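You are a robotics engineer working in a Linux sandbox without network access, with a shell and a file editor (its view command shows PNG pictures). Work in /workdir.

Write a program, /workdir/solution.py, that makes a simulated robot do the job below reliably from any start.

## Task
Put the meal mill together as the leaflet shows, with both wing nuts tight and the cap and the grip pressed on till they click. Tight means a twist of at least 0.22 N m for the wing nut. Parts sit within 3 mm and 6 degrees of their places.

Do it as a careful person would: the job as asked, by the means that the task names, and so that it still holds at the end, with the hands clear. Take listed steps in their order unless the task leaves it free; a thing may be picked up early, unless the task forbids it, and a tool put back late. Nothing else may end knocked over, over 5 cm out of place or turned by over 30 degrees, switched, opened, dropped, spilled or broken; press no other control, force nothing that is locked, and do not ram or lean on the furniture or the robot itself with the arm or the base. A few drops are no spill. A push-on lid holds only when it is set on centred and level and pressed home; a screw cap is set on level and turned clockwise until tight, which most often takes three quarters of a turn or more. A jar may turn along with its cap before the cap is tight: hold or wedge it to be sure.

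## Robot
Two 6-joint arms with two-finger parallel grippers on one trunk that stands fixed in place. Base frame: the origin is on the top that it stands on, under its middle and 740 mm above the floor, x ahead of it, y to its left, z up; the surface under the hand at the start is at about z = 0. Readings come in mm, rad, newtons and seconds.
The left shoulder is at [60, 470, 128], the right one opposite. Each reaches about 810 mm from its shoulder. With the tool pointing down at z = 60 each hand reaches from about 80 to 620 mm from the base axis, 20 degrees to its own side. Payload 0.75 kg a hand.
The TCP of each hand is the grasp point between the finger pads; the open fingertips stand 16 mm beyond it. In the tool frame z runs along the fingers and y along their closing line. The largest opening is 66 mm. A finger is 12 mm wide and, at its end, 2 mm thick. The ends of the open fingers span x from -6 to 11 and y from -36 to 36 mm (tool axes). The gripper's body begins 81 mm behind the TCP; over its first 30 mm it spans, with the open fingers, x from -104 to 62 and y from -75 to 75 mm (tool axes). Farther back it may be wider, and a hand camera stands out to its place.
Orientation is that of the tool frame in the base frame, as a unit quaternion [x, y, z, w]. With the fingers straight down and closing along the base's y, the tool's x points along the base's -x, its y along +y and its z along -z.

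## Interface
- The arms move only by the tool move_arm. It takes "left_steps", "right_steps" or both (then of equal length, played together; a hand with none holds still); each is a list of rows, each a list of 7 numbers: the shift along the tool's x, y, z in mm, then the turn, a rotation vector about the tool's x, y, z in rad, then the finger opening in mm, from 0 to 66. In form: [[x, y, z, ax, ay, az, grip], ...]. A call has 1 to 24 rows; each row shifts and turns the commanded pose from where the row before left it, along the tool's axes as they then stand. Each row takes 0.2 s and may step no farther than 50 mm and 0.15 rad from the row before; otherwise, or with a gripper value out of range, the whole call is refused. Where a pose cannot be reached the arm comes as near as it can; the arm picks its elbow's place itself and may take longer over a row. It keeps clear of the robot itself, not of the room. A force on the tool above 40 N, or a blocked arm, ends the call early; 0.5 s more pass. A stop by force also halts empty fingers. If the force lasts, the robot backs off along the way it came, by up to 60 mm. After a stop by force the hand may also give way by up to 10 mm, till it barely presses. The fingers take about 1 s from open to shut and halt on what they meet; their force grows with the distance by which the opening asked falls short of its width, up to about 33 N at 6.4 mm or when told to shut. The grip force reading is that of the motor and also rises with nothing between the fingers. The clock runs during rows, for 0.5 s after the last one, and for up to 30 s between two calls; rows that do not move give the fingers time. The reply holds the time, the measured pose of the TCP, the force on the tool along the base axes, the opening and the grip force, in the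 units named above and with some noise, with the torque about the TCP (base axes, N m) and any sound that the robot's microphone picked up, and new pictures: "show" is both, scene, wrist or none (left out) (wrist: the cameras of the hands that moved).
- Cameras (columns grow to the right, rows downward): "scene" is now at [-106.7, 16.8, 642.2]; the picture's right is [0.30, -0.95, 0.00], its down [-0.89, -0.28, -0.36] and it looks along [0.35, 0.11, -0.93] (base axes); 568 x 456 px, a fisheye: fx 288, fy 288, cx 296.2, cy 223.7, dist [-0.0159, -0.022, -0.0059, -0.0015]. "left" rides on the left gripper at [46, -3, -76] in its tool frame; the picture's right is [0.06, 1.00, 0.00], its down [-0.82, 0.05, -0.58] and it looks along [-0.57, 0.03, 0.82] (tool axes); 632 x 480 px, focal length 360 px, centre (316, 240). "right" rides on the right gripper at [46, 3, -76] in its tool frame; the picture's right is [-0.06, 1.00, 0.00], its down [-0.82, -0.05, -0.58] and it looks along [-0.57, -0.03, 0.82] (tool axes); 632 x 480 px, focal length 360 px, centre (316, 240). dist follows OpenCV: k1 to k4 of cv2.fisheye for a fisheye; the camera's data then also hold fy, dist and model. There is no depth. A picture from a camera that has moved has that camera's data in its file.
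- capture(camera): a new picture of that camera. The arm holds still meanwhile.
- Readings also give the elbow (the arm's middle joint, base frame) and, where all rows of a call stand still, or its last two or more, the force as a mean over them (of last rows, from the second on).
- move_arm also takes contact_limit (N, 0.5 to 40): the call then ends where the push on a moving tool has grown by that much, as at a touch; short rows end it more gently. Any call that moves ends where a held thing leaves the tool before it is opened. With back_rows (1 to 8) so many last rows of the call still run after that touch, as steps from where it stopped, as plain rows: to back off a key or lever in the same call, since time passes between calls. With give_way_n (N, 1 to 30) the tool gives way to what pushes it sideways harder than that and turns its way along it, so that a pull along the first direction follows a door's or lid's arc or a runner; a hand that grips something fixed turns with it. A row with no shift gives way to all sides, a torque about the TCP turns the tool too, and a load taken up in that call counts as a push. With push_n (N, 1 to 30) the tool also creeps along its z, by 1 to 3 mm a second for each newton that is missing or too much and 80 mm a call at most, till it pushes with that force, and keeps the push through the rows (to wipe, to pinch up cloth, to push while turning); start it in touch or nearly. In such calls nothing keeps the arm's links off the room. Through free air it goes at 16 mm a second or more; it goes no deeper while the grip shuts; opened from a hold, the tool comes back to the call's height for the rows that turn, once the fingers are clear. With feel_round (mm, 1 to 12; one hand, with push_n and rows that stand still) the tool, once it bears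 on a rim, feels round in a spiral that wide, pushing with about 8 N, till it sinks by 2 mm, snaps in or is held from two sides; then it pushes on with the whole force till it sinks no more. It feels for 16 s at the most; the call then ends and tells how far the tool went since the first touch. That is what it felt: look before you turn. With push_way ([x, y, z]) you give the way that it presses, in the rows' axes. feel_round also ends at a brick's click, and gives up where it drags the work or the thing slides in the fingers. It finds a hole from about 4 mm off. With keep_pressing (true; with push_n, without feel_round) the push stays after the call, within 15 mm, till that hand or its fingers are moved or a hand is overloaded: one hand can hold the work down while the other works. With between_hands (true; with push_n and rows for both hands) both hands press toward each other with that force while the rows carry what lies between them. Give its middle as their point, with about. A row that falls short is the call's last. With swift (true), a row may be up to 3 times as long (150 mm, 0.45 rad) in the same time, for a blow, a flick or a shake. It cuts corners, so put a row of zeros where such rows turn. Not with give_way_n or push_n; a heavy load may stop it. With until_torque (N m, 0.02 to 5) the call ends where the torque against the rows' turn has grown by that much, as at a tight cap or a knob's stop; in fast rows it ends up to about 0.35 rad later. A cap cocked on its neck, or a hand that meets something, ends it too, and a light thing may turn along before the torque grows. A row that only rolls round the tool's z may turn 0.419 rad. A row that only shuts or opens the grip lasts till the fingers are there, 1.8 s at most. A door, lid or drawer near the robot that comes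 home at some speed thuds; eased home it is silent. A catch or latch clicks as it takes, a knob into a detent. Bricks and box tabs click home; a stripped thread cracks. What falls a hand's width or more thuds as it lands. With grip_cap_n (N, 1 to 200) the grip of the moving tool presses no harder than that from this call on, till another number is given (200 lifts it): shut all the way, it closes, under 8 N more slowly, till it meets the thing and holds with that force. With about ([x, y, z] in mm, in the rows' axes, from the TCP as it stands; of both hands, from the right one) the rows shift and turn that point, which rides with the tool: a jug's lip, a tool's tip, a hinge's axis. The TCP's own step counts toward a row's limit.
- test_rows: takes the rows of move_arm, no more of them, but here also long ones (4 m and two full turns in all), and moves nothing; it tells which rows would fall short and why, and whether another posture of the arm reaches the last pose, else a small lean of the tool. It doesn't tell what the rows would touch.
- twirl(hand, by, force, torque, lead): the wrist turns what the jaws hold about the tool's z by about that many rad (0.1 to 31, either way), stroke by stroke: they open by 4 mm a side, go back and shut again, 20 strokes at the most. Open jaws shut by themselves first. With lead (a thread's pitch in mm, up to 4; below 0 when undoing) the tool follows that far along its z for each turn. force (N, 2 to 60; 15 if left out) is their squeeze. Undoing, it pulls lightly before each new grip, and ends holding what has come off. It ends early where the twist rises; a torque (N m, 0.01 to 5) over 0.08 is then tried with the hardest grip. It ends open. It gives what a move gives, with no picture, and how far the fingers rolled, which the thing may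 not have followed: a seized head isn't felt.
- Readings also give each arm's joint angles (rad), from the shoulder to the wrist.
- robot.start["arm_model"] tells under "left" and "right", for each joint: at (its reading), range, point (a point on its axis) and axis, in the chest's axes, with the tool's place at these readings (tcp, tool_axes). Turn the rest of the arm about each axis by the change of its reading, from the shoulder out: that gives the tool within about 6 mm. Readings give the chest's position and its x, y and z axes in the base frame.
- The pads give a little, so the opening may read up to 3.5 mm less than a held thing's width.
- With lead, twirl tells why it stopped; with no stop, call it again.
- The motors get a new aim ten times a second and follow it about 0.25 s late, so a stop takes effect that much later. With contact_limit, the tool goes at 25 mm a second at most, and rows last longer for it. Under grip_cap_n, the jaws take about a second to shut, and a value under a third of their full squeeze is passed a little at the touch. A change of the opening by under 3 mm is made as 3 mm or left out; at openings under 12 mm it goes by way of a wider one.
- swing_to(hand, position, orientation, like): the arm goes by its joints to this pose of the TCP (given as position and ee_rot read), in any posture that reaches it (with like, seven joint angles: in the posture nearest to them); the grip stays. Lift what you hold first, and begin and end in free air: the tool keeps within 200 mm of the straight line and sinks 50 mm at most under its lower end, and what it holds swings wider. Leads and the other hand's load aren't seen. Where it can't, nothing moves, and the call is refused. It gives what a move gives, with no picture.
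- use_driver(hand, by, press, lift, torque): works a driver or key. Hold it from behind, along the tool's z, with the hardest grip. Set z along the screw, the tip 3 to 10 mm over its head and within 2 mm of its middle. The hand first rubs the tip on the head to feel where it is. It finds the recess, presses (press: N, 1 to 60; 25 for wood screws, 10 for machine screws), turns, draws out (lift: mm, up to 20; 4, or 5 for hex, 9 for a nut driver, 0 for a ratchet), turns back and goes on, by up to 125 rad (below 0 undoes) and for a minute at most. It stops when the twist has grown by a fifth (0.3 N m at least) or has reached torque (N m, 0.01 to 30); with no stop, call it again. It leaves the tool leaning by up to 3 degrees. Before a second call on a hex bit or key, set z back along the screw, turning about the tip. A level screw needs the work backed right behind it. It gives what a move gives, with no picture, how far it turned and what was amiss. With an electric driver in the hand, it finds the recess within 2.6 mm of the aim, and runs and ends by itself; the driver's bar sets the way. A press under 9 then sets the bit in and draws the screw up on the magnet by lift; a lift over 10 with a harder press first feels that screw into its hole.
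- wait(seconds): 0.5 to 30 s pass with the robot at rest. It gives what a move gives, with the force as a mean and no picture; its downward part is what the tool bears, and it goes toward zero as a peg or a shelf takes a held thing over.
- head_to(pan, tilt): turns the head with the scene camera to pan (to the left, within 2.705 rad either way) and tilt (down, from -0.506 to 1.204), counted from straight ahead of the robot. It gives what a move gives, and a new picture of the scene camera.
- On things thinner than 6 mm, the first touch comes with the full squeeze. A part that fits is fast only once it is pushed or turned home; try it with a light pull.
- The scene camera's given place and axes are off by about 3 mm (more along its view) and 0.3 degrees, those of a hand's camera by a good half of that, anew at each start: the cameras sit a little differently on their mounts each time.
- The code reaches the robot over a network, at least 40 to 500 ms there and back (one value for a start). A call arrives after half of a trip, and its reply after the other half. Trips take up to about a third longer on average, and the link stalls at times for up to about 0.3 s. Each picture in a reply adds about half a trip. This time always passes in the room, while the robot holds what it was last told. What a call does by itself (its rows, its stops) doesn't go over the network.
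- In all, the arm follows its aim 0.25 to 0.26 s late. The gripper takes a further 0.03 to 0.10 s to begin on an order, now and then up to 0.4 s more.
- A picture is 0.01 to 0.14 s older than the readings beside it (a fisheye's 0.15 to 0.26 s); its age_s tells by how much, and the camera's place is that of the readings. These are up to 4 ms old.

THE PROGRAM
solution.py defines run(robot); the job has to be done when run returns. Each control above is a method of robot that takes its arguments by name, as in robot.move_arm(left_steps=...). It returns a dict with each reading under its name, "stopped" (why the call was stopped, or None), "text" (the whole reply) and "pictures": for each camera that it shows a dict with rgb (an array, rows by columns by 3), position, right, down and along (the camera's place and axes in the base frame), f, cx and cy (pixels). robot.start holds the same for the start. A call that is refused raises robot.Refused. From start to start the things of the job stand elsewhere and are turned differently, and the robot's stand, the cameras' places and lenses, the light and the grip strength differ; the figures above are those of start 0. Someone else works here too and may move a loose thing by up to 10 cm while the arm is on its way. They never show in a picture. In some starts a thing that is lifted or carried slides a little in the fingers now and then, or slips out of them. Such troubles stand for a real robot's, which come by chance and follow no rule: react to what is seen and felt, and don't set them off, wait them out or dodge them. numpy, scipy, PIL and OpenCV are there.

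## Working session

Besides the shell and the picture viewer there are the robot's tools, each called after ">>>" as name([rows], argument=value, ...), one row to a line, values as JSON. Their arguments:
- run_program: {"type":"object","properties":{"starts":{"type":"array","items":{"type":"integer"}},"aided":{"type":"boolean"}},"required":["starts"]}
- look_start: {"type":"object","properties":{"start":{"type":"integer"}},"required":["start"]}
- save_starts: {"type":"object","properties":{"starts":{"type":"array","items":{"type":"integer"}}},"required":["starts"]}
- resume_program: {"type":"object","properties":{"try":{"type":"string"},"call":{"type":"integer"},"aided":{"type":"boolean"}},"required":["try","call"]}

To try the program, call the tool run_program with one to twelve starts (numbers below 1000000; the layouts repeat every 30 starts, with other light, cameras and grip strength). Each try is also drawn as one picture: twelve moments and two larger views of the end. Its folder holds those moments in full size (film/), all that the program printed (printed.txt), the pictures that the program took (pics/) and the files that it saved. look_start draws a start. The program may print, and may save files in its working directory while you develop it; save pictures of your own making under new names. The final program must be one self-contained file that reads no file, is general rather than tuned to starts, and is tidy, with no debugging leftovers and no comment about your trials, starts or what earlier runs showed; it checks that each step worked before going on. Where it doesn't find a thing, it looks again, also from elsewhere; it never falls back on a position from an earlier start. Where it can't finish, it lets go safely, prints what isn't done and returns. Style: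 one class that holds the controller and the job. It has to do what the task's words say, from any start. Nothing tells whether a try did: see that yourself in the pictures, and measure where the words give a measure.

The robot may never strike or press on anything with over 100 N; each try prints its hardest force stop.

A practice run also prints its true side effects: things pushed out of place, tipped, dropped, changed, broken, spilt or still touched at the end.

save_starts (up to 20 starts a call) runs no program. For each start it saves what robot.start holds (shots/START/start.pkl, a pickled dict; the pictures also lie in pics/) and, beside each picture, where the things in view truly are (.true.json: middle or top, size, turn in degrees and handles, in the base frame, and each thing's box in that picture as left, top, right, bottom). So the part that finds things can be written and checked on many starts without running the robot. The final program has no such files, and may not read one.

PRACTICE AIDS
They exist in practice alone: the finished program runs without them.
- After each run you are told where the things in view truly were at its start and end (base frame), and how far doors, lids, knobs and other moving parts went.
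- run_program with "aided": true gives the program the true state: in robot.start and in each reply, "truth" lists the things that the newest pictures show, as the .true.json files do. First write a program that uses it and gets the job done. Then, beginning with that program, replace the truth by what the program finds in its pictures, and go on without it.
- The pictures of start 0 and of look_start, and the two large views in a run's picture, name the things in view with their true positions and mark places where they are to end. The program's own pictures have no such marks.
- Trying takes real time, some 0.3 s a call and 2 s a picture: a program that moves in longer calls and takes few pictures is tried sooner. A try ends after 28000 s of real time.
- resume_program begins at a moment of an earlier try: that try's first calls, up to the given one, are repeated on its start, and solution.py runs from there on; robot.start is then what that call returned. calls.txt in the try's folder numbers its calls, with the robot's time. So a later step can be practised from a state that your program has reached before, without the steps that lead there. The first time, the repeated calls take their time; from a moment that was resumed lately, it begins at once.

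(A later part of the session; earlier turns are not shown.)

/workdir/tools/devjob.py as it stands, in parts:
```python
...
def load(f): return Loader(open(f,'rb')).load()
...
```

```bash
cd /workdir; cat tools/ed.py tools/lg.sh tools/calls.py; ls runs | tail -30; ls ex; W=200 tools/lg.sh 029_start7 "STAGE 10" 400 | grep -v -E "settled|pre-grasp| grasp|views|hold moved" | cut -c1-170 | tail -150
```

```text
def sub(f,a,b):
    f='/workdir/src/'+f+'.py' if '.' not in f else '/workdir/'+f
    s=open(f).read();assert s.count(a)>=1,(f,a);open(f,'w').write(s.replace(a,b,1))
def cut(f,a,b,new=''):
    "replace from the start of a up to the start of b"
    f='/workdir/src/'+f+'.py' if '.' not in f else '/workdir/'+f
    s=open(f).read();i=s.index(a);j=s.index(b,i) if b else len(s);open(f,'w').write(s[:i]+new+s[j:])
#!/bin/bash
# lg.sh run from-pattern max-lines
d=/workdir/runs/$1; [ -d $d ] || d=$(ls -d /workdir/runs/${1:-*}* | tail -1)
sed -E 's/ +/ /g; s/\[ /[/g; s/ \]/]/g; s/-0\. /0 /g; s/\. / /g; s/\.\]/]/g; s/ open \[[^]]*\]//; s/ fit 0.00 sc 0.00//; s/ sc [0-9.]+//' $d/log.txt | sed -n "/${2:-.}/,\$p" | awk '/travel failed|as far as/{n++; if(n>4) next} {print}' | cut -c1-${W:-150} | head -n ${3:-70}; tail -n 6 $d/printed.txt | cut -c1-200
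"calls.py run first last hand"
from devjob import *
run,a,b,h=sys.argv[1],int(sys.argv[2]),int(sys.argv[3]),sys.argv[4]
np.set_printoptions(suppress=True,linewidth=200)
for c in pickle.load(open(f'/workdir/runs/{run}/calls.pkl','rb')):
    r=c['reply']
    if a<=c['n']<=b and h+'_steps' in c['args']:
        P=reading_pose(r,h);q=backward(h,P)
        print(c['n'],len(c['args'][h+'_steps']),'p',P[:3,3].round(1),'aim-p',(c['aim'][h]-P)[:3,3].round(1),'F',np.round(r[h+'_wrist_force']),'q',q.round(2),'lag',(c['lag'][h]*1e3).round().astype(int),'o',r[h+'_opening'],(r['stopped'] or '')[:0]+('STOP' if r['stopped'] else '')+('FAR' if 'as far as' in r['text'] else ''))
016_start0
017_start0
018_start2
019_start2
020_start0
021_start0
022_start0
023_start0
024_start0
025_start1
025_start15
025_start3
025_start7
026_start0
027_start0
028_start0
028_start1
028_start2
029_start0
029_start1
029_start13
029_start2
029_start4
029_start7
030_start0
030_start12
030_start18
030_start28
030_start4
030_start9
collect.py
post.py
pre.py
raw.py
 1359 sighted d=[1.2 0 0.4] r=[-2.3 -1 0.1] fit 0.60 [1355, 1357, 1359]
 1365 gate 14/0 short 0.1 d=[0.9 -0.3 -8.9] r=[0.2 0 0] fit 0.77 
 1366 seat d=[1 -0.5 4.3] r=[0.5 -0.1 -0] fit 0.77 
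 1371 let go d=[0.6 -2.4 3.1] r=[0.5 0.1 -0] fit 0.79 [1369, 1371]
 TRUE mill shaft [340 -30 150] y176 t0 ; shaft cap [340 -32 248] y-4 t0
 1379 over lean 18 miss 0.7 d=[-0.1 0.7 1.3] r=[-0.1 0 0] [1375]
 1380 push [-1 0 -0] d=[-0.1 -0.5 -0.1] r=[0.6 -0.5 -0.1] 
 1381 push [0 -1 1] d=[-0.3 -1 -0.3] r=[0.9 -0.7 -0.1] 
 1382 push [-1 -3 3] d=[-0.2 -0.7 -0.2] r=[1.1 -0.7 -0.1] 
 1383 push [-1 -2 4] d=[-0.2 -1 -0.3] r=[1.4 -0.9 -0.1] 
 1384 push [-1 -3 4] d=[-0.2 -1.2 -0.4] r=[1.7 -1.2 -0.1] 
 1385 push [-2 -4 6] d=[-0.3 -1.3 -0.5] r=[2 -1.3 -0.2] 
 1386 push [-2 -4 6] d=[-0.4 -1.6 -0.5] r=[2.3 -1.5 -0.1] 
 1387 push [-2 -5 7] d=[-0.8 -1.6 -0.6] r=[2.6 -1.7 -0.1] 
 1388 push [-2 -6 9] d=[-0.9 -1.9 -1] r=[2.8 -1.7 -0.1] 
 1389 push [-4 -7 9] d=[-0.5 -2.1 -1.3] r=[3 -1.9 -0.1] 
 1390 push [-3 -6 9] d=[-0.6 -2.2 -1.4] r=[3.2 -2 -0.2] 
 1391 push [-3 -7 12] d=[-0.6 -2.3 -1.4] r=[3.6 -2.2 -0.2] 
 1392 push [-4 -6 13] d=[-0.9 -2.4 -1.9] r=[3.8 -2.5 -0.1] 
 1393 push [-3 -6 15] d=[-0.9 -2.5 -1.9] r=[4 -2.6 -0.2] 
 1394 push [-3 -5 16] d=[-0.9 -2.6 -2] r=[4.5 -2.8 -0.2] 
 1395 push [-3 -5 18] d=[-0.9 -2.7 -2] r=[4.7 -3 -0.2] 
 1396 push [-3 -5 19] d=[-0.8 -2.8 -2] r=[4.9 -3 -0.2] 
 1397 push [-2 -4 19] d=[-0.7 -2.8 -2] r=[5.1 -3.2 -0.2] 
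 1398 push [-3 -5 21] d=[-0.7 -2.7 -1.9] r=[5.3 -3.2 -0.2] 
 1399 push [-3 -4 22] d=[-0.7 -2.9 -1.9] r=[5.5 -3.3 -0.2] 
 1400 push [-2 -4 23] d=[-0.7 -3 -2] r=[5.5 -3.3 -0.2] 
 1401 push [-1 -3 23] d=[-0.6 -3 -2] r=[5.7 -3.5 -0.1] 
 1402 push [-2 -3 24] d=[-0.5 -3 -1.7] r=[5.8 -3.6 -0.1] 
 1403 push [-1 -2 25] d=[-0.2 -2.7 -1.7] r=[5.9 -3.7 -0.3] 
 1404 push [-2 -2 27] d=[0 -2.6 -1.7] r=[6.1 -3.9 -0.3] 
 1405 push [-3 -5 24] d=[0.4 -2.5 -1.9] r=[6.1 -3.9 -0.3] 
 1406 push [-2 -2 27] d=[0.9 -2.1 -1.9] r=[6.3 -4 -0.3] 
 1407 push [-2 -2 28] d=[0.9 -2.4 -2.1] r=[6.5 -4.1 -0.3] 
 1408 push [-1 -2 28] d=[0.9 -2.3 -2.2] r=[6.7 -4.1 -0.3] 
 1409 push [-2 -4 30] d=[1 -2.1 -2.2] r=[6.7 -4.2 -0.3] 
 1410 push [-2 -2 30] d=[1.2 -1.9 -2.2] r=[6.9 -4.3 -0.4] 
 1411 push [-2 -1 32] d=[1.2 -1.6 -1.9] r=[7.3 -4.5 -0.3] 
 [1412 move_arm] stopped in row 1 (right hand): the force on the tool passed its limit at 40 N (the readings are from after the stop); the commanded pose is now the measu
 1412 push [-4 -8 -6] d=[1.7 -0.8 -1] r=[7.7 -4.7 -0.3] 
 1418 confirm d=[1.4 1 0.9] r=[-0.1 -0.6 1.1] fit 0.64 [1416, 1418]
 TRUE crank [337 -86 239] y-96 t6 ; shaft cap [342 -31 247] y-2 t1
 1427 over lean 18 miss 0.9 d=[-0.7 -0.7 0.5] r=[0.1 -0.2 0.1] [1421]
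 1428 push [-1 -1 0] d=[0 0 -0.1] r=[0.2 -0.1 0.1] 
 1429 push [-1 -2 2] d=[0 -0.2 -0.1] r=[0.6 -0.3 -0] 
 1430 push [-1 -3 2] d=[0 -0.3 -0.1] r=[0.8 -0.4 -0] 
 1431 push [-2 -4 3] d=[0 -0.4 -0.2] r=[1.2 -0.7 0] 
 1432 push [-1 -4 4] d=[-0.1 -0.6 -0.3] r=[1.4 -0.8 0] 
 1433 push [-2 -4 4] d=[-0.1 -0.6 -0.2] r=[1.7 -0.9 -0.1] 
 1434 push [-2 -5 5] d=[-0.1 -0.7 -0.2] r=[2 -1 -0] 
 1435 push [-3 -6 7] d=[-0.1 -0.9 -0.2] r=[2.2 -1.2 -0] 
 1436 push [-4 -4 9] d=[-0.3 -1.2 -0.3] r=[2.8 -1.6 -0] 
 1437 push [-2 -6 9] d=[-0.3 -1.2 -0.3] r=[2.9 -1.8 -0.1] 
 1438 push [-3 -6 11] d=[-0.5 -1.4 -0.3] r=[3.3 -1.8 -0.1] 
 1439 push [-3 -4 12] d=[-0.6 -1.6 -0.3] r=[3.6 -2 -0.1] 
 1440 push [-3 -5 13] d=[-0.7 -1.7 -0.4] r=[3.8 -2.2 0.1] 
 1441 push [-3 -5 16] d=[-0.7 -1.8 -0.4] r=[4.1 -2.4 0.1] 
 1442 push [-2 -6 18] d=[-0.7 -1.8 -0.4] r=[4.4 -2.6 -0] 
 1443 push [-2 -4 20] d=[-0.5 -1.8 -0.4] r=[4.8 -2.8 0] 
 1444 push [-2 -6 20] d=[-0.5 -2 -0.3] r=[4.9 -2.9 0] 
 1445 push [-2 -5 20] d=[-0.4 -2 -0.3] r=[4.9 -3 -0] 
 1446 push [-2 -5 21] d=[-0.3 -2 -0.4] r=[5.1 -3.1 -0.1] 
 1447 push [-2 -3 22] d=[-0.3 -2.1 -0.4] r=[5.2 -3.1 0.1] 
 1448 push [-1 -3 24] d=[-0.4 -2.2 -0.2] r=[5.5 -3.4 0.1] 
 1449 push [-3 -6 23] d=[-0.3 -2.2 -0.2] r=[5.5 -3.4 0.1] 
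 1450 push [-1 -5 25] d=[-0.2 -2.1 -0.2] r=[5.6 -3.5 0] 
 1451 push [-2 -4 26] d=[-0.2 -2.3 -0.2] r=[5.9 -3.6 0.2] 
 1452 push [-2 -3 27] d=[-0.2 -2.3 -0.2] r=[5.9 -3.7 0.2] 
 1453 push [-2 -3 28] d=[0.1 -2.2 -0.4] r=[6.3 -3.8 0.1] 
 1454 push [-2 -4 28] d=[0.2 -2 -0.4] r=[6.3 -3.8 0.1] 
 1455 push [-2 -5 29] d=[0.3 -1.7 -0.4] r=[6.5 -3.9 0.1] 
 1456 push [0 -3 29] d=[0.3 -1.7 -0.4] r=[6.8 -4 0.2] 
 1457 push [-4 -6 27] d=[0.3 -1.7 -0.4] r=[6.8 -4 0.2] 
 [1458 move_arm] stopped in row 1 (right hand): the force on the tool passed its limit at 40 N (the readings are from after the stop); the commanded pose is now the measu
 1458 push [-3 -7 -6] d=[0.4 -0.9 0.1] r=[7.1 -4.2 0.2] 
 1464 confirm d=[0.2 1.5 0.3] r=[-0.3 -0.5 0.9] fit 0.71 [1462, 1464]
 TRUE crank [337 -85 239] y-95 t5 ; shaft cap [342 -29 247] y-1 t1
 1470 over lean 18 miss 0.3 d=[0 -0.3 -0.1] r=[0 -0.1 0.3] [1467]
 1471 push [-1 0 0] d=[-0.1 -0.7 -0.1] r=[0.4 -0.2 0.1] 
 1472 push [-2 0 2] d=[-0.3 -1.1 -0.2] r=[0.6 -0.4 0.1] 
 1473 push [-2 -3 3] d=[-0.3 -1.2 -0.2] r=[0.9 -0.6 -0] 
 1474 push [-3 -4 4] d=[-0.3 -1.1 -0.3] r=[1.1 -0.7 -0] 
 1475 push [-4 -4 5] d=[-0.4 -1.2 -0.2] r=[1.4 -0.8 -0.1] 
 1476 push [-3 -4 5] d=[-0.4 -1.3 -0.3] r=[1.6 -0.9 -0.1] 
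 1477 push [-3 -5 6] d=[-0.5 -1.8 -0.2] r=[2 -1.1 -0.1] 
 1478 push [-3 -3 9] d=[-0.6 -2.1 -0.2] r=[2.3 -1.3 -0.1] 
 1479 push [-4 -4 8] d=[-0.7 -2.3 -0.3] r=[2.7 -1.5 -0.1] 
 1480 push [-4 -4 9] d=[-0.8 -2.1 -0.5] r=[3 -1.7 -0.1] 
 1481 push [-5 -6 11] d=[-0.7 -2.2 -0.5] r=[3.3 -1.8 -0.1] 
 1482 push [-6 -6 12] d=[-0.7 -2.2 -0.5] r=[3.4 -1.9 -0.1] 
 1483 push [-4 -5 14] d=[-0.9 -2.6 -0.5] r=[4.1 -2.3 -0.2] 
 1484 push [-4 -5 15] d=[-0.9 -2.5 -0.5] r=[4.1 -2.3 -0.2] 
 1485 push [-4 -5 17] d=[-0.9 -2.7 -0.5] r=[4.5 -2.6 -0.2] 
 1486 push [-4 -6 19] d=[-0.8 -2.8 -0.5] r=[4.9 -2.7 -0.2] 
 1487 push [-4 -6 19] d=[-0.7 -2.8 -0.6] r=[5 -2.8 -0.2] 
 1488 push [-4 -4 21] d=[-0.8 -2.8 -0.5] r=[5.3 -3 -0.2] 
 1489 push [-4 -5 22] d=[-0.8 -2.8 -0.5] r=[5.4 -3.1 -0.2] 
 1490 push [-4 -5 22] d=[-0.8 -2.8 -0.5] r=[5.5 -3.1 -0.2] 
 1491 push [-3 -4 24] d=[-0.8 -2.8 -0.5] r=[5.7 -3.2 -0.3] 
 1492 push [-3 -3 24] d=[-0.9 -3.1 -0.5] r=[5.9 -3.4 -0.4] 
 1493 push [-3 -2 24] d=[-0.9 -3.3 -0.6] r=[6 -3.4 -0.4] 
 1494 push [-3 -2 26] d=[-0.9 -3.2 -0.6] r=[6.2 -3.5 -0.4] 
 1495 push [-2 -4 26] d=[-0.9 -3.2 -0.6] r=[6.2 -3.6 -0.4] 
 1496 push [-3 -3 28] d=[-0.7 -3.1 -0.5] r=[6.4 -3.7 -0.3] 
 1497 push [-3 -4 28] d=[-0.5 -2.8 -0.5] r=[6.4 -3.7 -0.3] 
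 1498 push [-2 -3 28] d=[-0.4 -2.8 -0.5] r=[6.7 -3.8 -0.4] 
 1499 push [-2 -4 30] d=[-0.2 -2.8 -0.3] r=[6.8 -3.9 -0.3] 
 1500 push [-3 -3 30] d=[-0.1 -2.7 -0.4] r=[7.1 -4 -0.3] 
 1501 push [-4 -4 29] d=[-0.1 -2.7 -0.3] r=[7.1 -4.1 -0.4] 
 1502 push [-2 -3 32] d=[0.2 -2.4 -0.4] r=[7.3 -4.2 -0.3] 
 1503 push [-4 -4 31] d=[0.3 -2.4 -0.4] r=[7.5 -4.3 -0.4] 
 [1504 move_arm] stopped in row 1 (right hand): the force on the tool passed its limit at 40 N (the readings are from after the stop); the commanded pose is now the measu
 1504 push [-5 -7 -5] d=[-0.1 -1.5 0] r=[7.9 -4.5 -0.2] 
 1510 confirm d=[0.8 0.5 0.7] r=[0 0.1 -0] fit 0.67 [1508, 1510]
 TRUE crank [338 -85 239] y-95 t6 ; shaft cap [342 -30 247] y-1 t1
FAILED 14 cap
CHECKPOINT 15 call 1510 real 3518 (robot 3194) clock 3738
STAGE 15 grip
 1514 inspect grip d=[-0.4 -1.1 -0] r=[0 0 0.2] fit 0.57 [1514]
 plan grip left pitch -60 final True moves 1 drop 0 to [0 0 0] 0.3s
 1522 in hand d=[2.5 2.5 -2.1] r=[-0.8 0 0.2] fit 0.67 [1522]
 1532 sighted d=[0.9 -1.8 -0.9] r=[0.6 0 -0.5] fit 0.53 [1528, 1530, 1532]
 1541 gate 31/0 short -0.9 d=[-1.1 -0.7 -9.9] r=[0.3 -0.2 -0.2] fit 0.79 
 1542 seat d=[-2.8 -1.3 19] r=[-1 -0.4 -0.5] fit 0.79 
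 [1543 move_arm] None heard: thud
 1547 let go d=[-0.3 -1.8 -1.6] r=[0.3 -0.6 0.9] fit 0.19 [1545, 1547]
 TRUE mill shaft [341 -30 150] y175 t1
 1555 over lean 6 miss 0.5 d=[-0.4 0.3 -0.7] r=[-0.1 0 0.2] [1552]
 1556 push [0 0 0] d=[-0.3 -0.7 -2.5] r=[0 0 0] 
 1557 push [0 0 -1] d=[0 -0.7 -4.9] r=[0.1 -0.1 -0.1] 
 1558 push [0 -1 -0] d=[-0.3 -0.8 -8.4] r=[0 0 -0.2] 
 1559 push [0 -1 -1] d=[-0.5 -1.2 -9.5] r=[0.1 -0.1 -0.1] 
 1560 push [0 -1 -1] d=[-0.6 -1.3 -12.8] r=[0.1 -0.1 -0] 
 1561 push [-1 -1 -2] d=[-0.3 -1.1 -15.1] r=[0 0 -0] 
 1562 push [2 -1 -1] d=[-0.5 -1.5 -17.6] r=[0 0 -0.1] 
 1563 push [1 -1 -3] d=[-0.2 -1.3 -20.2] r=[0 0 -0.1] 
 1564 push [0 -1 -2] d=[-0.6 -1.9 -22.3] r=[0 0 -0.1] 
 1565 push [0 -1 -2] d=[-0.5 -1.7 -25] r=[0 0 -0.1] 
 1566 push [0 -1 -1] d=[0.1 -1.2 -25.9] r=[0.1 -0.1 -0.1] 
 1567 push [0 -1 -1] d=[-0.4 -1.9 -29.4] r=[0.1 -0.1 -0.1] 
 1568 push [0 -1 -2] d=[-0.2 -1.4 -30.9] r=[0.1 -0.1 -0.1] 
 1569 push [0 -2 -2] d=[0 -1.8 -34.3] r=[0.1 -0.1 -0.1] 
 1570 push [0 -1 -2] d=[-0.3 -1.6 -37.3] r=[0 0 -0.2] 
 1571 push [-1 -1 -3] d=[0.2 -1.4 -40] r=[0.1 0.1 -0.2] 
 1572 push [-1 -1 -2] d=[0.3 -1.4 -42.1] r=[0.1 0.1 -0.2] 
 1573 push [-1 -2 -2] d=[-0.1 -1.9 -44.7] r=[0.2 0 -0.2] 
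 1574 push [-2 -2 -2] d=[0.2 -1.5 -45.5] r=[0.3 -0.1 -0.2] 
 1575 push [-1 -3 -2] d=[0.2 -1.3 -48.4] r=[0.3 -0.1 -0.2] 
 1576 push [0 -2 -2] d=[0.2 -1.4 -52.2] r=[0.2 0 -0.2] 
 1577 push [-1 -3 -1] d=[0.2 -1.3 -54] r=[0.2 0 -0.2] 
```

```bash
cd /workdir; export OMP_NUM_THREADS=1 OPENBLAS_NUM_THREADS=1; python - <<'E'
import pickle,numpy as np
C=pickle.load(open('runs/029_start7/calls.pkl','rb'))
for c in C:
    if c['n'] in (1410,1411,1412,1413): print(c['n'],c['name'],{k:v for k,v in c['reply'].items() if k!='text'},'\n',c['reply']['text'][:700],'\n')
E
grep -h "heard" runs/0[23]*/log.txt | sed -E 's/\[[0-9]+ //' | cut -c1-60 | sort | uniq -c | sort -rn | head -20; grep -n "STAGE" runs/030*/log.txt | awk -F: '{print $1,$3}' | sort | awk '{a[$1]=a[$1]" "$3} END{for(k in a)print k,a[k]}'
```

```text
1410 move_arm {'stopped': None, 'clock': 3593.2, 'left_position': [243.7, 450.6, 324.9], 'left_ee_rot': [0.15, 0.989, -0.012, -0.001], 'left_wrist_force': [0.6, -0.3, -0.6], 'left_moment': [0.03, -0.03, 0.01], 'left_opening': 66.1, 'left_finger_force': 0.1, 'left_joint angles': [0.08, -0.511, 0.0, 1.723, 0.024, 1.936, -0.213], 'left_elbow': [-34.9, 477.9, 419.0], 'right_position': [344.4, -35.8, 268.9], 'right_ee_rot': [-0.49, 0.847, 0.091, 0.185], 'right_wrist_force': [3.5, 7.7, 38.0], 'right_moment': [-0.08, 0.05, 0.02], 'right_opening': 0.0, 'right_finger_force': 23.7, 'right_joint angles': [0.993, 0.291, 0.0, 1.1, -0.003, 1.335, -0.058], 'right_elbow': [138.1, -350.1, 398.1], "right joints allow a turn about the tool's z of": [2.967, -2.967], 'chest position': [-0.1, 0.2, 128.0], 'chest axes': [[1.0, 0.0, 0.0004], [0.0, 1.0, 0.0], [-0.0004, 0.0, 1.0]], 'head pan, tilt': [0.0, 1.1]} 
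 clock: 3593.2
left_position: [243.7, 450.6, 324.9]
left_ee_rot: [0.15, 0.989, -0.012, -0.001]
left_wrist_force: [0.6, -0.3, -0.6]
left_moment: [0.03, -0.03, 0.01]
left_opening: 66.1
left_finger_force: 0.1
left_joint angles: [0.08, -0.511, 0.0, 1.723, 0.024, 1.936, -0.213]
left_elbow: [-34.9, 477.9, 419.0]
right_position: [344.4, -35.8, 268.9]
right_ee_rot: [-0.49, 0.847, 0.091, 0.185]
right_wrist_force: [3.5, 7.7, 38.0]
right_moment: [-0.08, 0.05, 0.02]
right_opening: 0.0
right_finger_force: 23.7
right_joint angles: [0.993, 0.291, 0.0, 1.1, -0.003, 1.335, -0.058]
right_elbow: [138.1, -350.1, 398.1]
right joints allow a turn about the tool's z of: [2.967, -2.967]
chest position: [-0.1, 0.2, 1 

1411 move_arm {'stopped': None, 'clock': 3594.2, 'left_position': [243.7, 450.6, 324.9], 'left_ee_rot': [0.15, 0.989, -0.012, -0.001], 'left_wrist_force': [0.5, -1.0, 0.7], 'left_moment': [0.01, 0.0, 0.04], 'left_opening': 66.1, 'left_finger_force': 0.0, 'left_joint angles': [0.08, -0.511, 0.0, 1.723, 0.024, 1.936, -0.213], 'left_elbow': [-34.9, 477.9, 419.0], 'right_position': [344.5, -35.5, 269.1], 'right_ee_rot': [-0.49, 0.846, 0.093, 0.188], 'right_wrist_force': [3.4, 8.6, 39.3], 'right_moment': [-0.07, 0.08, -0.01], 'right_opening': 0.0, 'right_finger_force': 23.3, 'right_joint angles': [0.993, 0.288, 0.0, 1.107, -0.003, 1.325, -0.058], 'right_elbow': [138.0, -351.1, 398.8], "right joints allow a turn about the tool's z of": [2.967, -2.967], 'chest position': [-0.1, 0.2, 128.0], 'chest axes': [[1.0, 0.0, 0.0004], [0.0, 1.0, 0.0], [-0.0004, 0.0, 1.0]], 'head pan, tilt': [0.0, 1.1]} 
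 clock: 3594.2
left_position: [243.7, 450.6, 324.9]
left_ee_rot: [0.15, 0.989, -0.012, -0.001]
left_wrist_force: [0.5, -1.0, 0.7]
left_moment: [0.01, 0.0, 0.04]
left_opening: 66.1
left_finger_force: 0.0
left_joint angles: [0.08, -0.511, 0.0, 1.723, 0.024, 1.936, -0.213]
left_elbow: [-34.9, 477.9, 419.0]
right_position: [344.5, -35.5, 269.1]
right_ee_rot: [-0.49, 0.846, 0.093, 0.188]
right_wrist_force: [3.4, 8.6, 39.3]
right_moment: [-0.07, 0.08, -0.01]
right_opening: 0.0
right_finger_force: 23.3
right_joint angles: [0.993, 0.288, 0.0, 1.107, -0.003, 1.325, -0.058]
right_elbow: [138.0, -351.1, 398.8]
right joints allow a turn about the tool's z of: [2.967, -2.967]
chest position: [-0.1, 0.2, 1 

1412 move_arm {'stopped': 'stopped in row 1 (right hand): the force on the tool passed its limit at 40 N (the readings are from after the stop); the commanded pose is now the measured one', 'clock': 3595.5, 'left_position': [243.7, 450.7, 324.9], 'left_ee_rot': [0.15, 0.989, -0.012, -0.001], 'left_wrist_force': [1.5, -0.8, -0.5], 'left_moment': [0.02, -0.02, 0.08], 'left_opening': 66.1, 'left_finger_force': 0.0, 'left_joint angles': [0.08, -0.511, 0.0, 1.723, 0.024, 1.936, -0.213], 'left_elbow': [-34.9, 477.9, 419.0], 'right_position': [345.0, -34.6, 270.0], 'right_ee_rot': [-0.49, 0.845, 0.095, 0.191], 'right_wrist_force': [1.8, 2.5, 1.7], 'right_moment': [-0.02, 0.05, 0.04], 'right_opening': 0.3, 'right_finger_force': 0.8, 'right_joint angles': [0.993, 0.284, 0.0, 1.112, -0.003, 1.314, -0.059], 'right_elbow': [137.0, -351.1, 399.0], "right joints allow a turn about the tool's z of": [2.967, -2.967], 'chest position': [-0.1, 0.2, 128.0], 'chest axes': [[1.0, 0.0, 0.0], [0.0, 1.0, 0.0], [0.0, 0.0, 1.0]], 'head pan, tilt': [0.0, 1.1], 'heard': 'snap', 'stops so far': '1, the hardest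 at 40 N', 'stopped in row 1 (right hand)': 'the force on the tool passed its limit at 40 N (the readings are from after the stop); the commanded pose is now the measured one'} 
 clock: 3595.5
left_position: [243.7, 450.7, 324.9]
left_ee_rot: [0.15, 0.989, -0.012, -0.001]
left_wrist_force: [1.5, -0.8, -0.5]
left_moment: [0.02, -0.02, 0.08]
left_opening: 66.1
left_finger_force: 0.0
left_joint angles: [0.08, -0.511, 0.0, 1.723, 0.024, 1.936, -0.213]
left_elbow: [-34.9, 477.9, 419.0]
right_position: [345.0, -34.6, 270.0]
right_ee_rot: [-0.49, 0.845, 0.095, 0.191]
right_wrist_force: [1.8, 2.5, 1.7]
right_moment: [-0.02, 0.05, 0.04]
right_opening: 0.3
right_finger_force: 0.8
right_joint angles: [0.993, 0.284, 0.0, 1.112, -0.003, 1.314, -0.059]
right_elbow: [137.0, -351.1, 399.0]
right joints allow a turn about the tool's z of: [2.967, -2.967]
chest position: [-0.1, 0.2, 1 

1413 move_arm {'stopped': None, 'clock': 3596.7, 'left_position': [243.6, 450.7, 324.9], 'left_ee_rot': [0.15, 0.989, -0.012, -0.001], 'left_wrist_force': [-0.2, 0.1, -0.2], 'left_moment': [0.02, -0.02, 0.06], 'left_opening': 66.1, 'left_finger_force': 0.1, 'left_joint angles': [0.08, -0.511, 0.0, 1.723, 0.024, 1.936, -0.213], 'left_elbow': [-34.9, 477.9, 419.0], 'right_position': [344.3, -35.4, 270.4], 'right_ee_rot': [-0.495, 0.858, 0.061, 0.126], 'right_wrist_force': [-5.4, -7.5, -2.0], 'right_moment': [0.09, 0.05, 0.08], 'right_opening': 0.0, 'right_finger_force': 0.0, 'right_joint angles': [0.993, 0.419, 0.0, 0.867, -0.005, 1.578, -0.054], 'right_elbow': [155.8, -322.0, 378.0], "right joints allow a turn about the tool's z of": [2.967, -2.967], 'chest position': [-0.1, 0.2, 128.0], 'chest axes': [[1.0, 0.0, 0.0], [0.0, 1.0, 0.0], [0.0, 0.0, 1.0]], 'head pan, tilt': [0.0, 1.1], 'stops so far': '1, the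 hardest at 40 N'} 
 clock: 3596.7
left_position: [243.6, 450.7, 324.9]
left_ee_rot: [0.15, 0.989, -0.012, -0.001]
left_wrist_force: [-0.2, 0.1, -0.2]
left_moment: [0.02, -0.02, 0.06]
left_opening: 66.1
left_finger_force: 0.1
left_joint angles: [0.08, -0.511, 0.0, 1.723, 0.024, 1.936, -0.213]
left_elbow: [-34.9, 477.9, 419.0]
right_position: [344.3, -35.4, 270.4]
right_ee_rot: [-0.495, 0.858, 0.061, 0.126]
right_wrist_force: [-5.4, -7.5, -2.0]
right_moment: [0.09, 0.05, 0.08]
right_opening: 0.0
right_finger_force: 0.0
right_joint angles: [0.993, 0.419, 0.0, 0.867, -0.005, 1.578, -0.054]
right_elbow: [155.8, -322.0, 378.0]
right joints allow a turn about the tool's z of: [2.967, -2.967]
chest position: [-0.1, 0.2 

      2    move_arm] None heard: thud
      1    move_arm] stopped in row 8 (left hand): the held thing le
      1    move_arm] stopped in row 4 (right hand): the held thing l
      1    move_arm] stopped in row 4 (left hand): the held thing le
```

```bash
cd /workdir; W=170 tools/lg.sh 029_start7 "STAGE 10" 330 | grep -v -E "settled|pre-grasp| grasp|views|hold moved" | cut -c1-130 | head -90
```

```text
STAGE 10 wing nut
 657 inspect wing nut d=[-2.1 0.8 -0] r=[0 0 2.9] fit 0.76 [657]
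 plan wing nut left pitch 50 final True moves 1 drop 0 to [0 0 0] 0.2s
 665 in hand d=[-0.2 2.3 -2] r=[0 -0.1 0.5] fit 0.76 [665]
 676 sighted d=[2.8 5.2 1.1] r=[16.8 -4.5 0.9] fit 0.37 [670, 673, 676]
 686 sighted d=[-1.1 -3.6 -1.5] r=[-16.3 4.8 -2.3] fit 0.61 [680, 683, 686]
 698 sighted d=[0 0.4 -1.2] r=[-1.2 1.2 0.4] fit 0.37 [692, 695, 698]
 702 gate 5/0 short 2.3 d=[-0.2 -0.9 -3.2] r=[-0.2 0.2 0.1] fit 0.60 
 703 seat d=[-1 -1.1 0.2] r=[-0.2 0.3 -0.2] fit 0.60 
 709 let go d=[-0.6 -0.4 -1.1] r=[0 0 -0.9] fit 0.75 [706, 709]
 TRUE mill shaft [340 -30 150] y177 t0 ; wing nut [340 44 213] y-17 t0
 716 over lean 4 miss 0.6 d=[-0.1 -0.6 0.2] r=[0 0.1 0.2] [713]
 721 stroke twist 0.16 d=[0 0 -0] r=[0 0 -0] fit 0.83 
 TRUE wing nut [340 44 212] y-162 t0
 730 stroke twist 0.14 d=[0 0 -0] r=[0 0 -0] fit 0.83 [724]
 TRUE wing nut [340 44 212] y22 t0
 739 stroke twist 0.07 d=[0 0 -0] r=[0 0 -0] fit 0.83 [733]
 TRUE wing nut [340 44 212] y-29 t0
 748 stroke twist 0.11 d=[0 0 -0] r=[0 0 -0] fit 0.83 [742]
 TRUE wing nut [340 44 212] y-35 t0
 757 stroke twist 0.13 d=[0 0 -0] r=[0 0 -0] fit 0.83 [751]
 TRUE wing nut [340 44 211] y-157 t0
 766 stroke twist 0.11 d=[0 0 -0] r=[0 0 -0] fit 0.83 [760]
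 TRUE wing nut [340 44 211] y22 t0
 775 stroke twist 0.13 d=[0 0 -0] r=[0 0 -0] fit 0.83 [769]
 TRUE wing nut [340 44 210] y-156 t0
 784 stroke twist 0.10 d=[0 0 -0] r=[0 0 -0] fit 0.83 [778]
 TRUE wing nut [340 44 209] y38 t0
 793 stroke twist 0.11 d=[0 0 -0] r=[0 0 -0] fit 0.83 [787]
 TRUE wing nut [340 44 209] y-20 t0
 802 stroke twist 0.10 d=[0 0 -0] r=[0 0 -0] fit 0.83 [796]
 TRUE wing nut [340 44 209] y-23 t0
 811 stroke twist 0.09 d=[0 0 -0] r=[0 0 -0] fit 0.83 [805]
 TRUE wing nut [340 44 209] y-14 t0
 820 stroke twist 0.11 d=[0 0 -0] r=[0 0 -0] fit 0.83 [814]
 TRUE wing nut [340 44 209] y-22 t0
 829 stroke twist 0.10 d=[0 0 -0] r=[0 0 -0] fit 0.83 [823]
 TRUE wing nut [340 44 209] y-18 t0
 838 stroke twist 0.08 d=[0 0 -0] r=[0 0 -0] fit 0.83 [832]
 TRUE wing nut [340 44 209] y-21 t0
 847 stroke twist 0.06 d=[0 0 -0] r=[0 0 -0] fit 0.83 [841]
 TRUE wing nut [340 44 209] y-19 t0
 [856 move_arm] stopped in row 8 (left hand): the held thing left the tool; the commanded pose is now the measured one 
 856 stop twist -0.03 at 2.37 d=[0 0 -0] r=[0 0 -0] fit 0.83 [850]
 857 twist 0.07 at 2.368/2.367 d=[0 0 -0] r=[0 0 -0] fit 0.83 
 858 twist 0.09 at 2.393/2.398 d=[0 0 -0] r=[0 0 -0] fit 0.83 
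 859 twist 0.08 at 2.418/2.419 d=[0 0 -0] r=[0 0 -0] fit 0.83 
 860 twist 0.09 at 2.443/2.445 d=[0 0 -0] r=[0 0 -0] fit 0.83 
 861 twist 0.06 at 2.468/2.471 d=[0 0 -0] r=[0 0 -0] fit 0.83 
 862 twist 0.08 at 2.493/2.492 d=[0 0 -0] r=[0 0 -0] fit 0.83 
 863 twist 0.10 at 2.518/2.518 d=[0 0 -0] r=[0 0 -0] fit 0.83 
 864 twist 0.13 at 2.543/2.547 d=[0 0 -0] r=[0 0 -0] fit 0.83 
 865 twist 0.11 at 2.568/2.567 d=[0 0 -0] r=[0 0 -0] fit 0.83 
 866 twist 0.07 at 2.593/2.589 d=[0 0 -0] r=[0 0 -0] fit 0.83 
 867 twist 0.07 at 2.618/2.618 d=[0 0 -0] r=[0 0 -0] fit 0.83 
 868 twist 0.09 at 2.643/2.637 d=[0 0 -0] r=[0 0 -0] fit 0.83 
 869 twist 0.09 at 2.668/2.666 d=[0 0 -0] r=[0 0 -0] fit 0.83 
 870 twist 0.11 at 2.693/2.693 d=[0 0 -0] r=[0 0 -0] fit 0.83 
 871 twist 0.08 at 2.718/2.712 d=[0 0 -0] r=[0 0 -0] fit 0.83 
 872 twist 0.08 at 2.743/2.739 d=[0 0 -0] r=[0 0 -0] fit 0.83 
 873 twist 0.08 at 2.768/2.770 d=[0 0 -0] r=[0 0 -0] fit 0.83 
 874 twist 0.08 at 2.793/2.787 d=[0 0 -0] r=[0 0 -0] fit 0.83 
 874 stroke twist 0.08 d=[0 0 -0] r=[0 0 -0] fit 0.83 
 TRUE wing nut [340 44 209] y-137 t0
 880 confirm d=[-1 0.6 0] r=[0.6 0.4 60.2] fit 0.79 [877, 880]
 TRUE wing nut [340 44 209] y-137 t0
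 885 over lean 4 miss 0.7 d=[0.3 -0.6 0.2] r=[0.4 -0.2 0.3] [882]
 890 stroke twist 0.12 d=[0 0 0] r=[0 0 0] fit 0.86 
 TRUE wing nut [340 44 208] y30 t0
 899 stroke twist 0.15 d=[0 0 0] r=[0 0 0] fit 0.86 [893]
 TRUE wing nut [340 44 208] y-133 t0
 908 stroke twist 0.09 d=[0 0 0] r=[0 0 0] fit 0.86 [902]
 TRUE wing nut [340 44 207] y155 t0
 917 stroke twist 0.11 d=[0 0 0] r=[0 0 0] fit 0.86 [911]
 TRUE wing nut [340 44 207] y159 t0
 926 stroke twist 0.14 d=[0 0 0] r=[0 0 0] fit 0.86 [920]
 TRUE wing nut [340 44 207] y45 t0
 935 stroke twist 0.17 d=[0 0 0] r=[0 0 0] fit 0.86 [929]
 TRUE wing nut [340 44 207] y26 t0
 944 stroke twist 0.10 d=[0 0 0] r=[0 0 0] fit 0.86 [938]
 TRUE wing nut [340 44 207] y-18 t0
 953 stroke twist 0.11 d=[0 0 0] r=[0 0 0] fit 0.86 [947]
 TRUE wing nut [340 44 207] y-24 t0
 962 stroke twist 0.09 d=[0 0 0] r=[0 0 0] fit 0.86 [956]
 TRUE wing nut [340 44 207] y-18 t0
 971 stroke twist 0.06 d=[0 0 0] r=[0 0 0] fit 0.86 [965]
 TRUE wing nut [340 44 207] y-24 t0
 980 stroke twist 0.05 d=[0 0 0] r=[0 0 0] fit 0.86 [974]
 TRUE wing nut [340 44 207] y-23 t0
 989 stroke twist 0.07 d=[0 0 0] r=[0 0 0] fit 0.86 [983]
```

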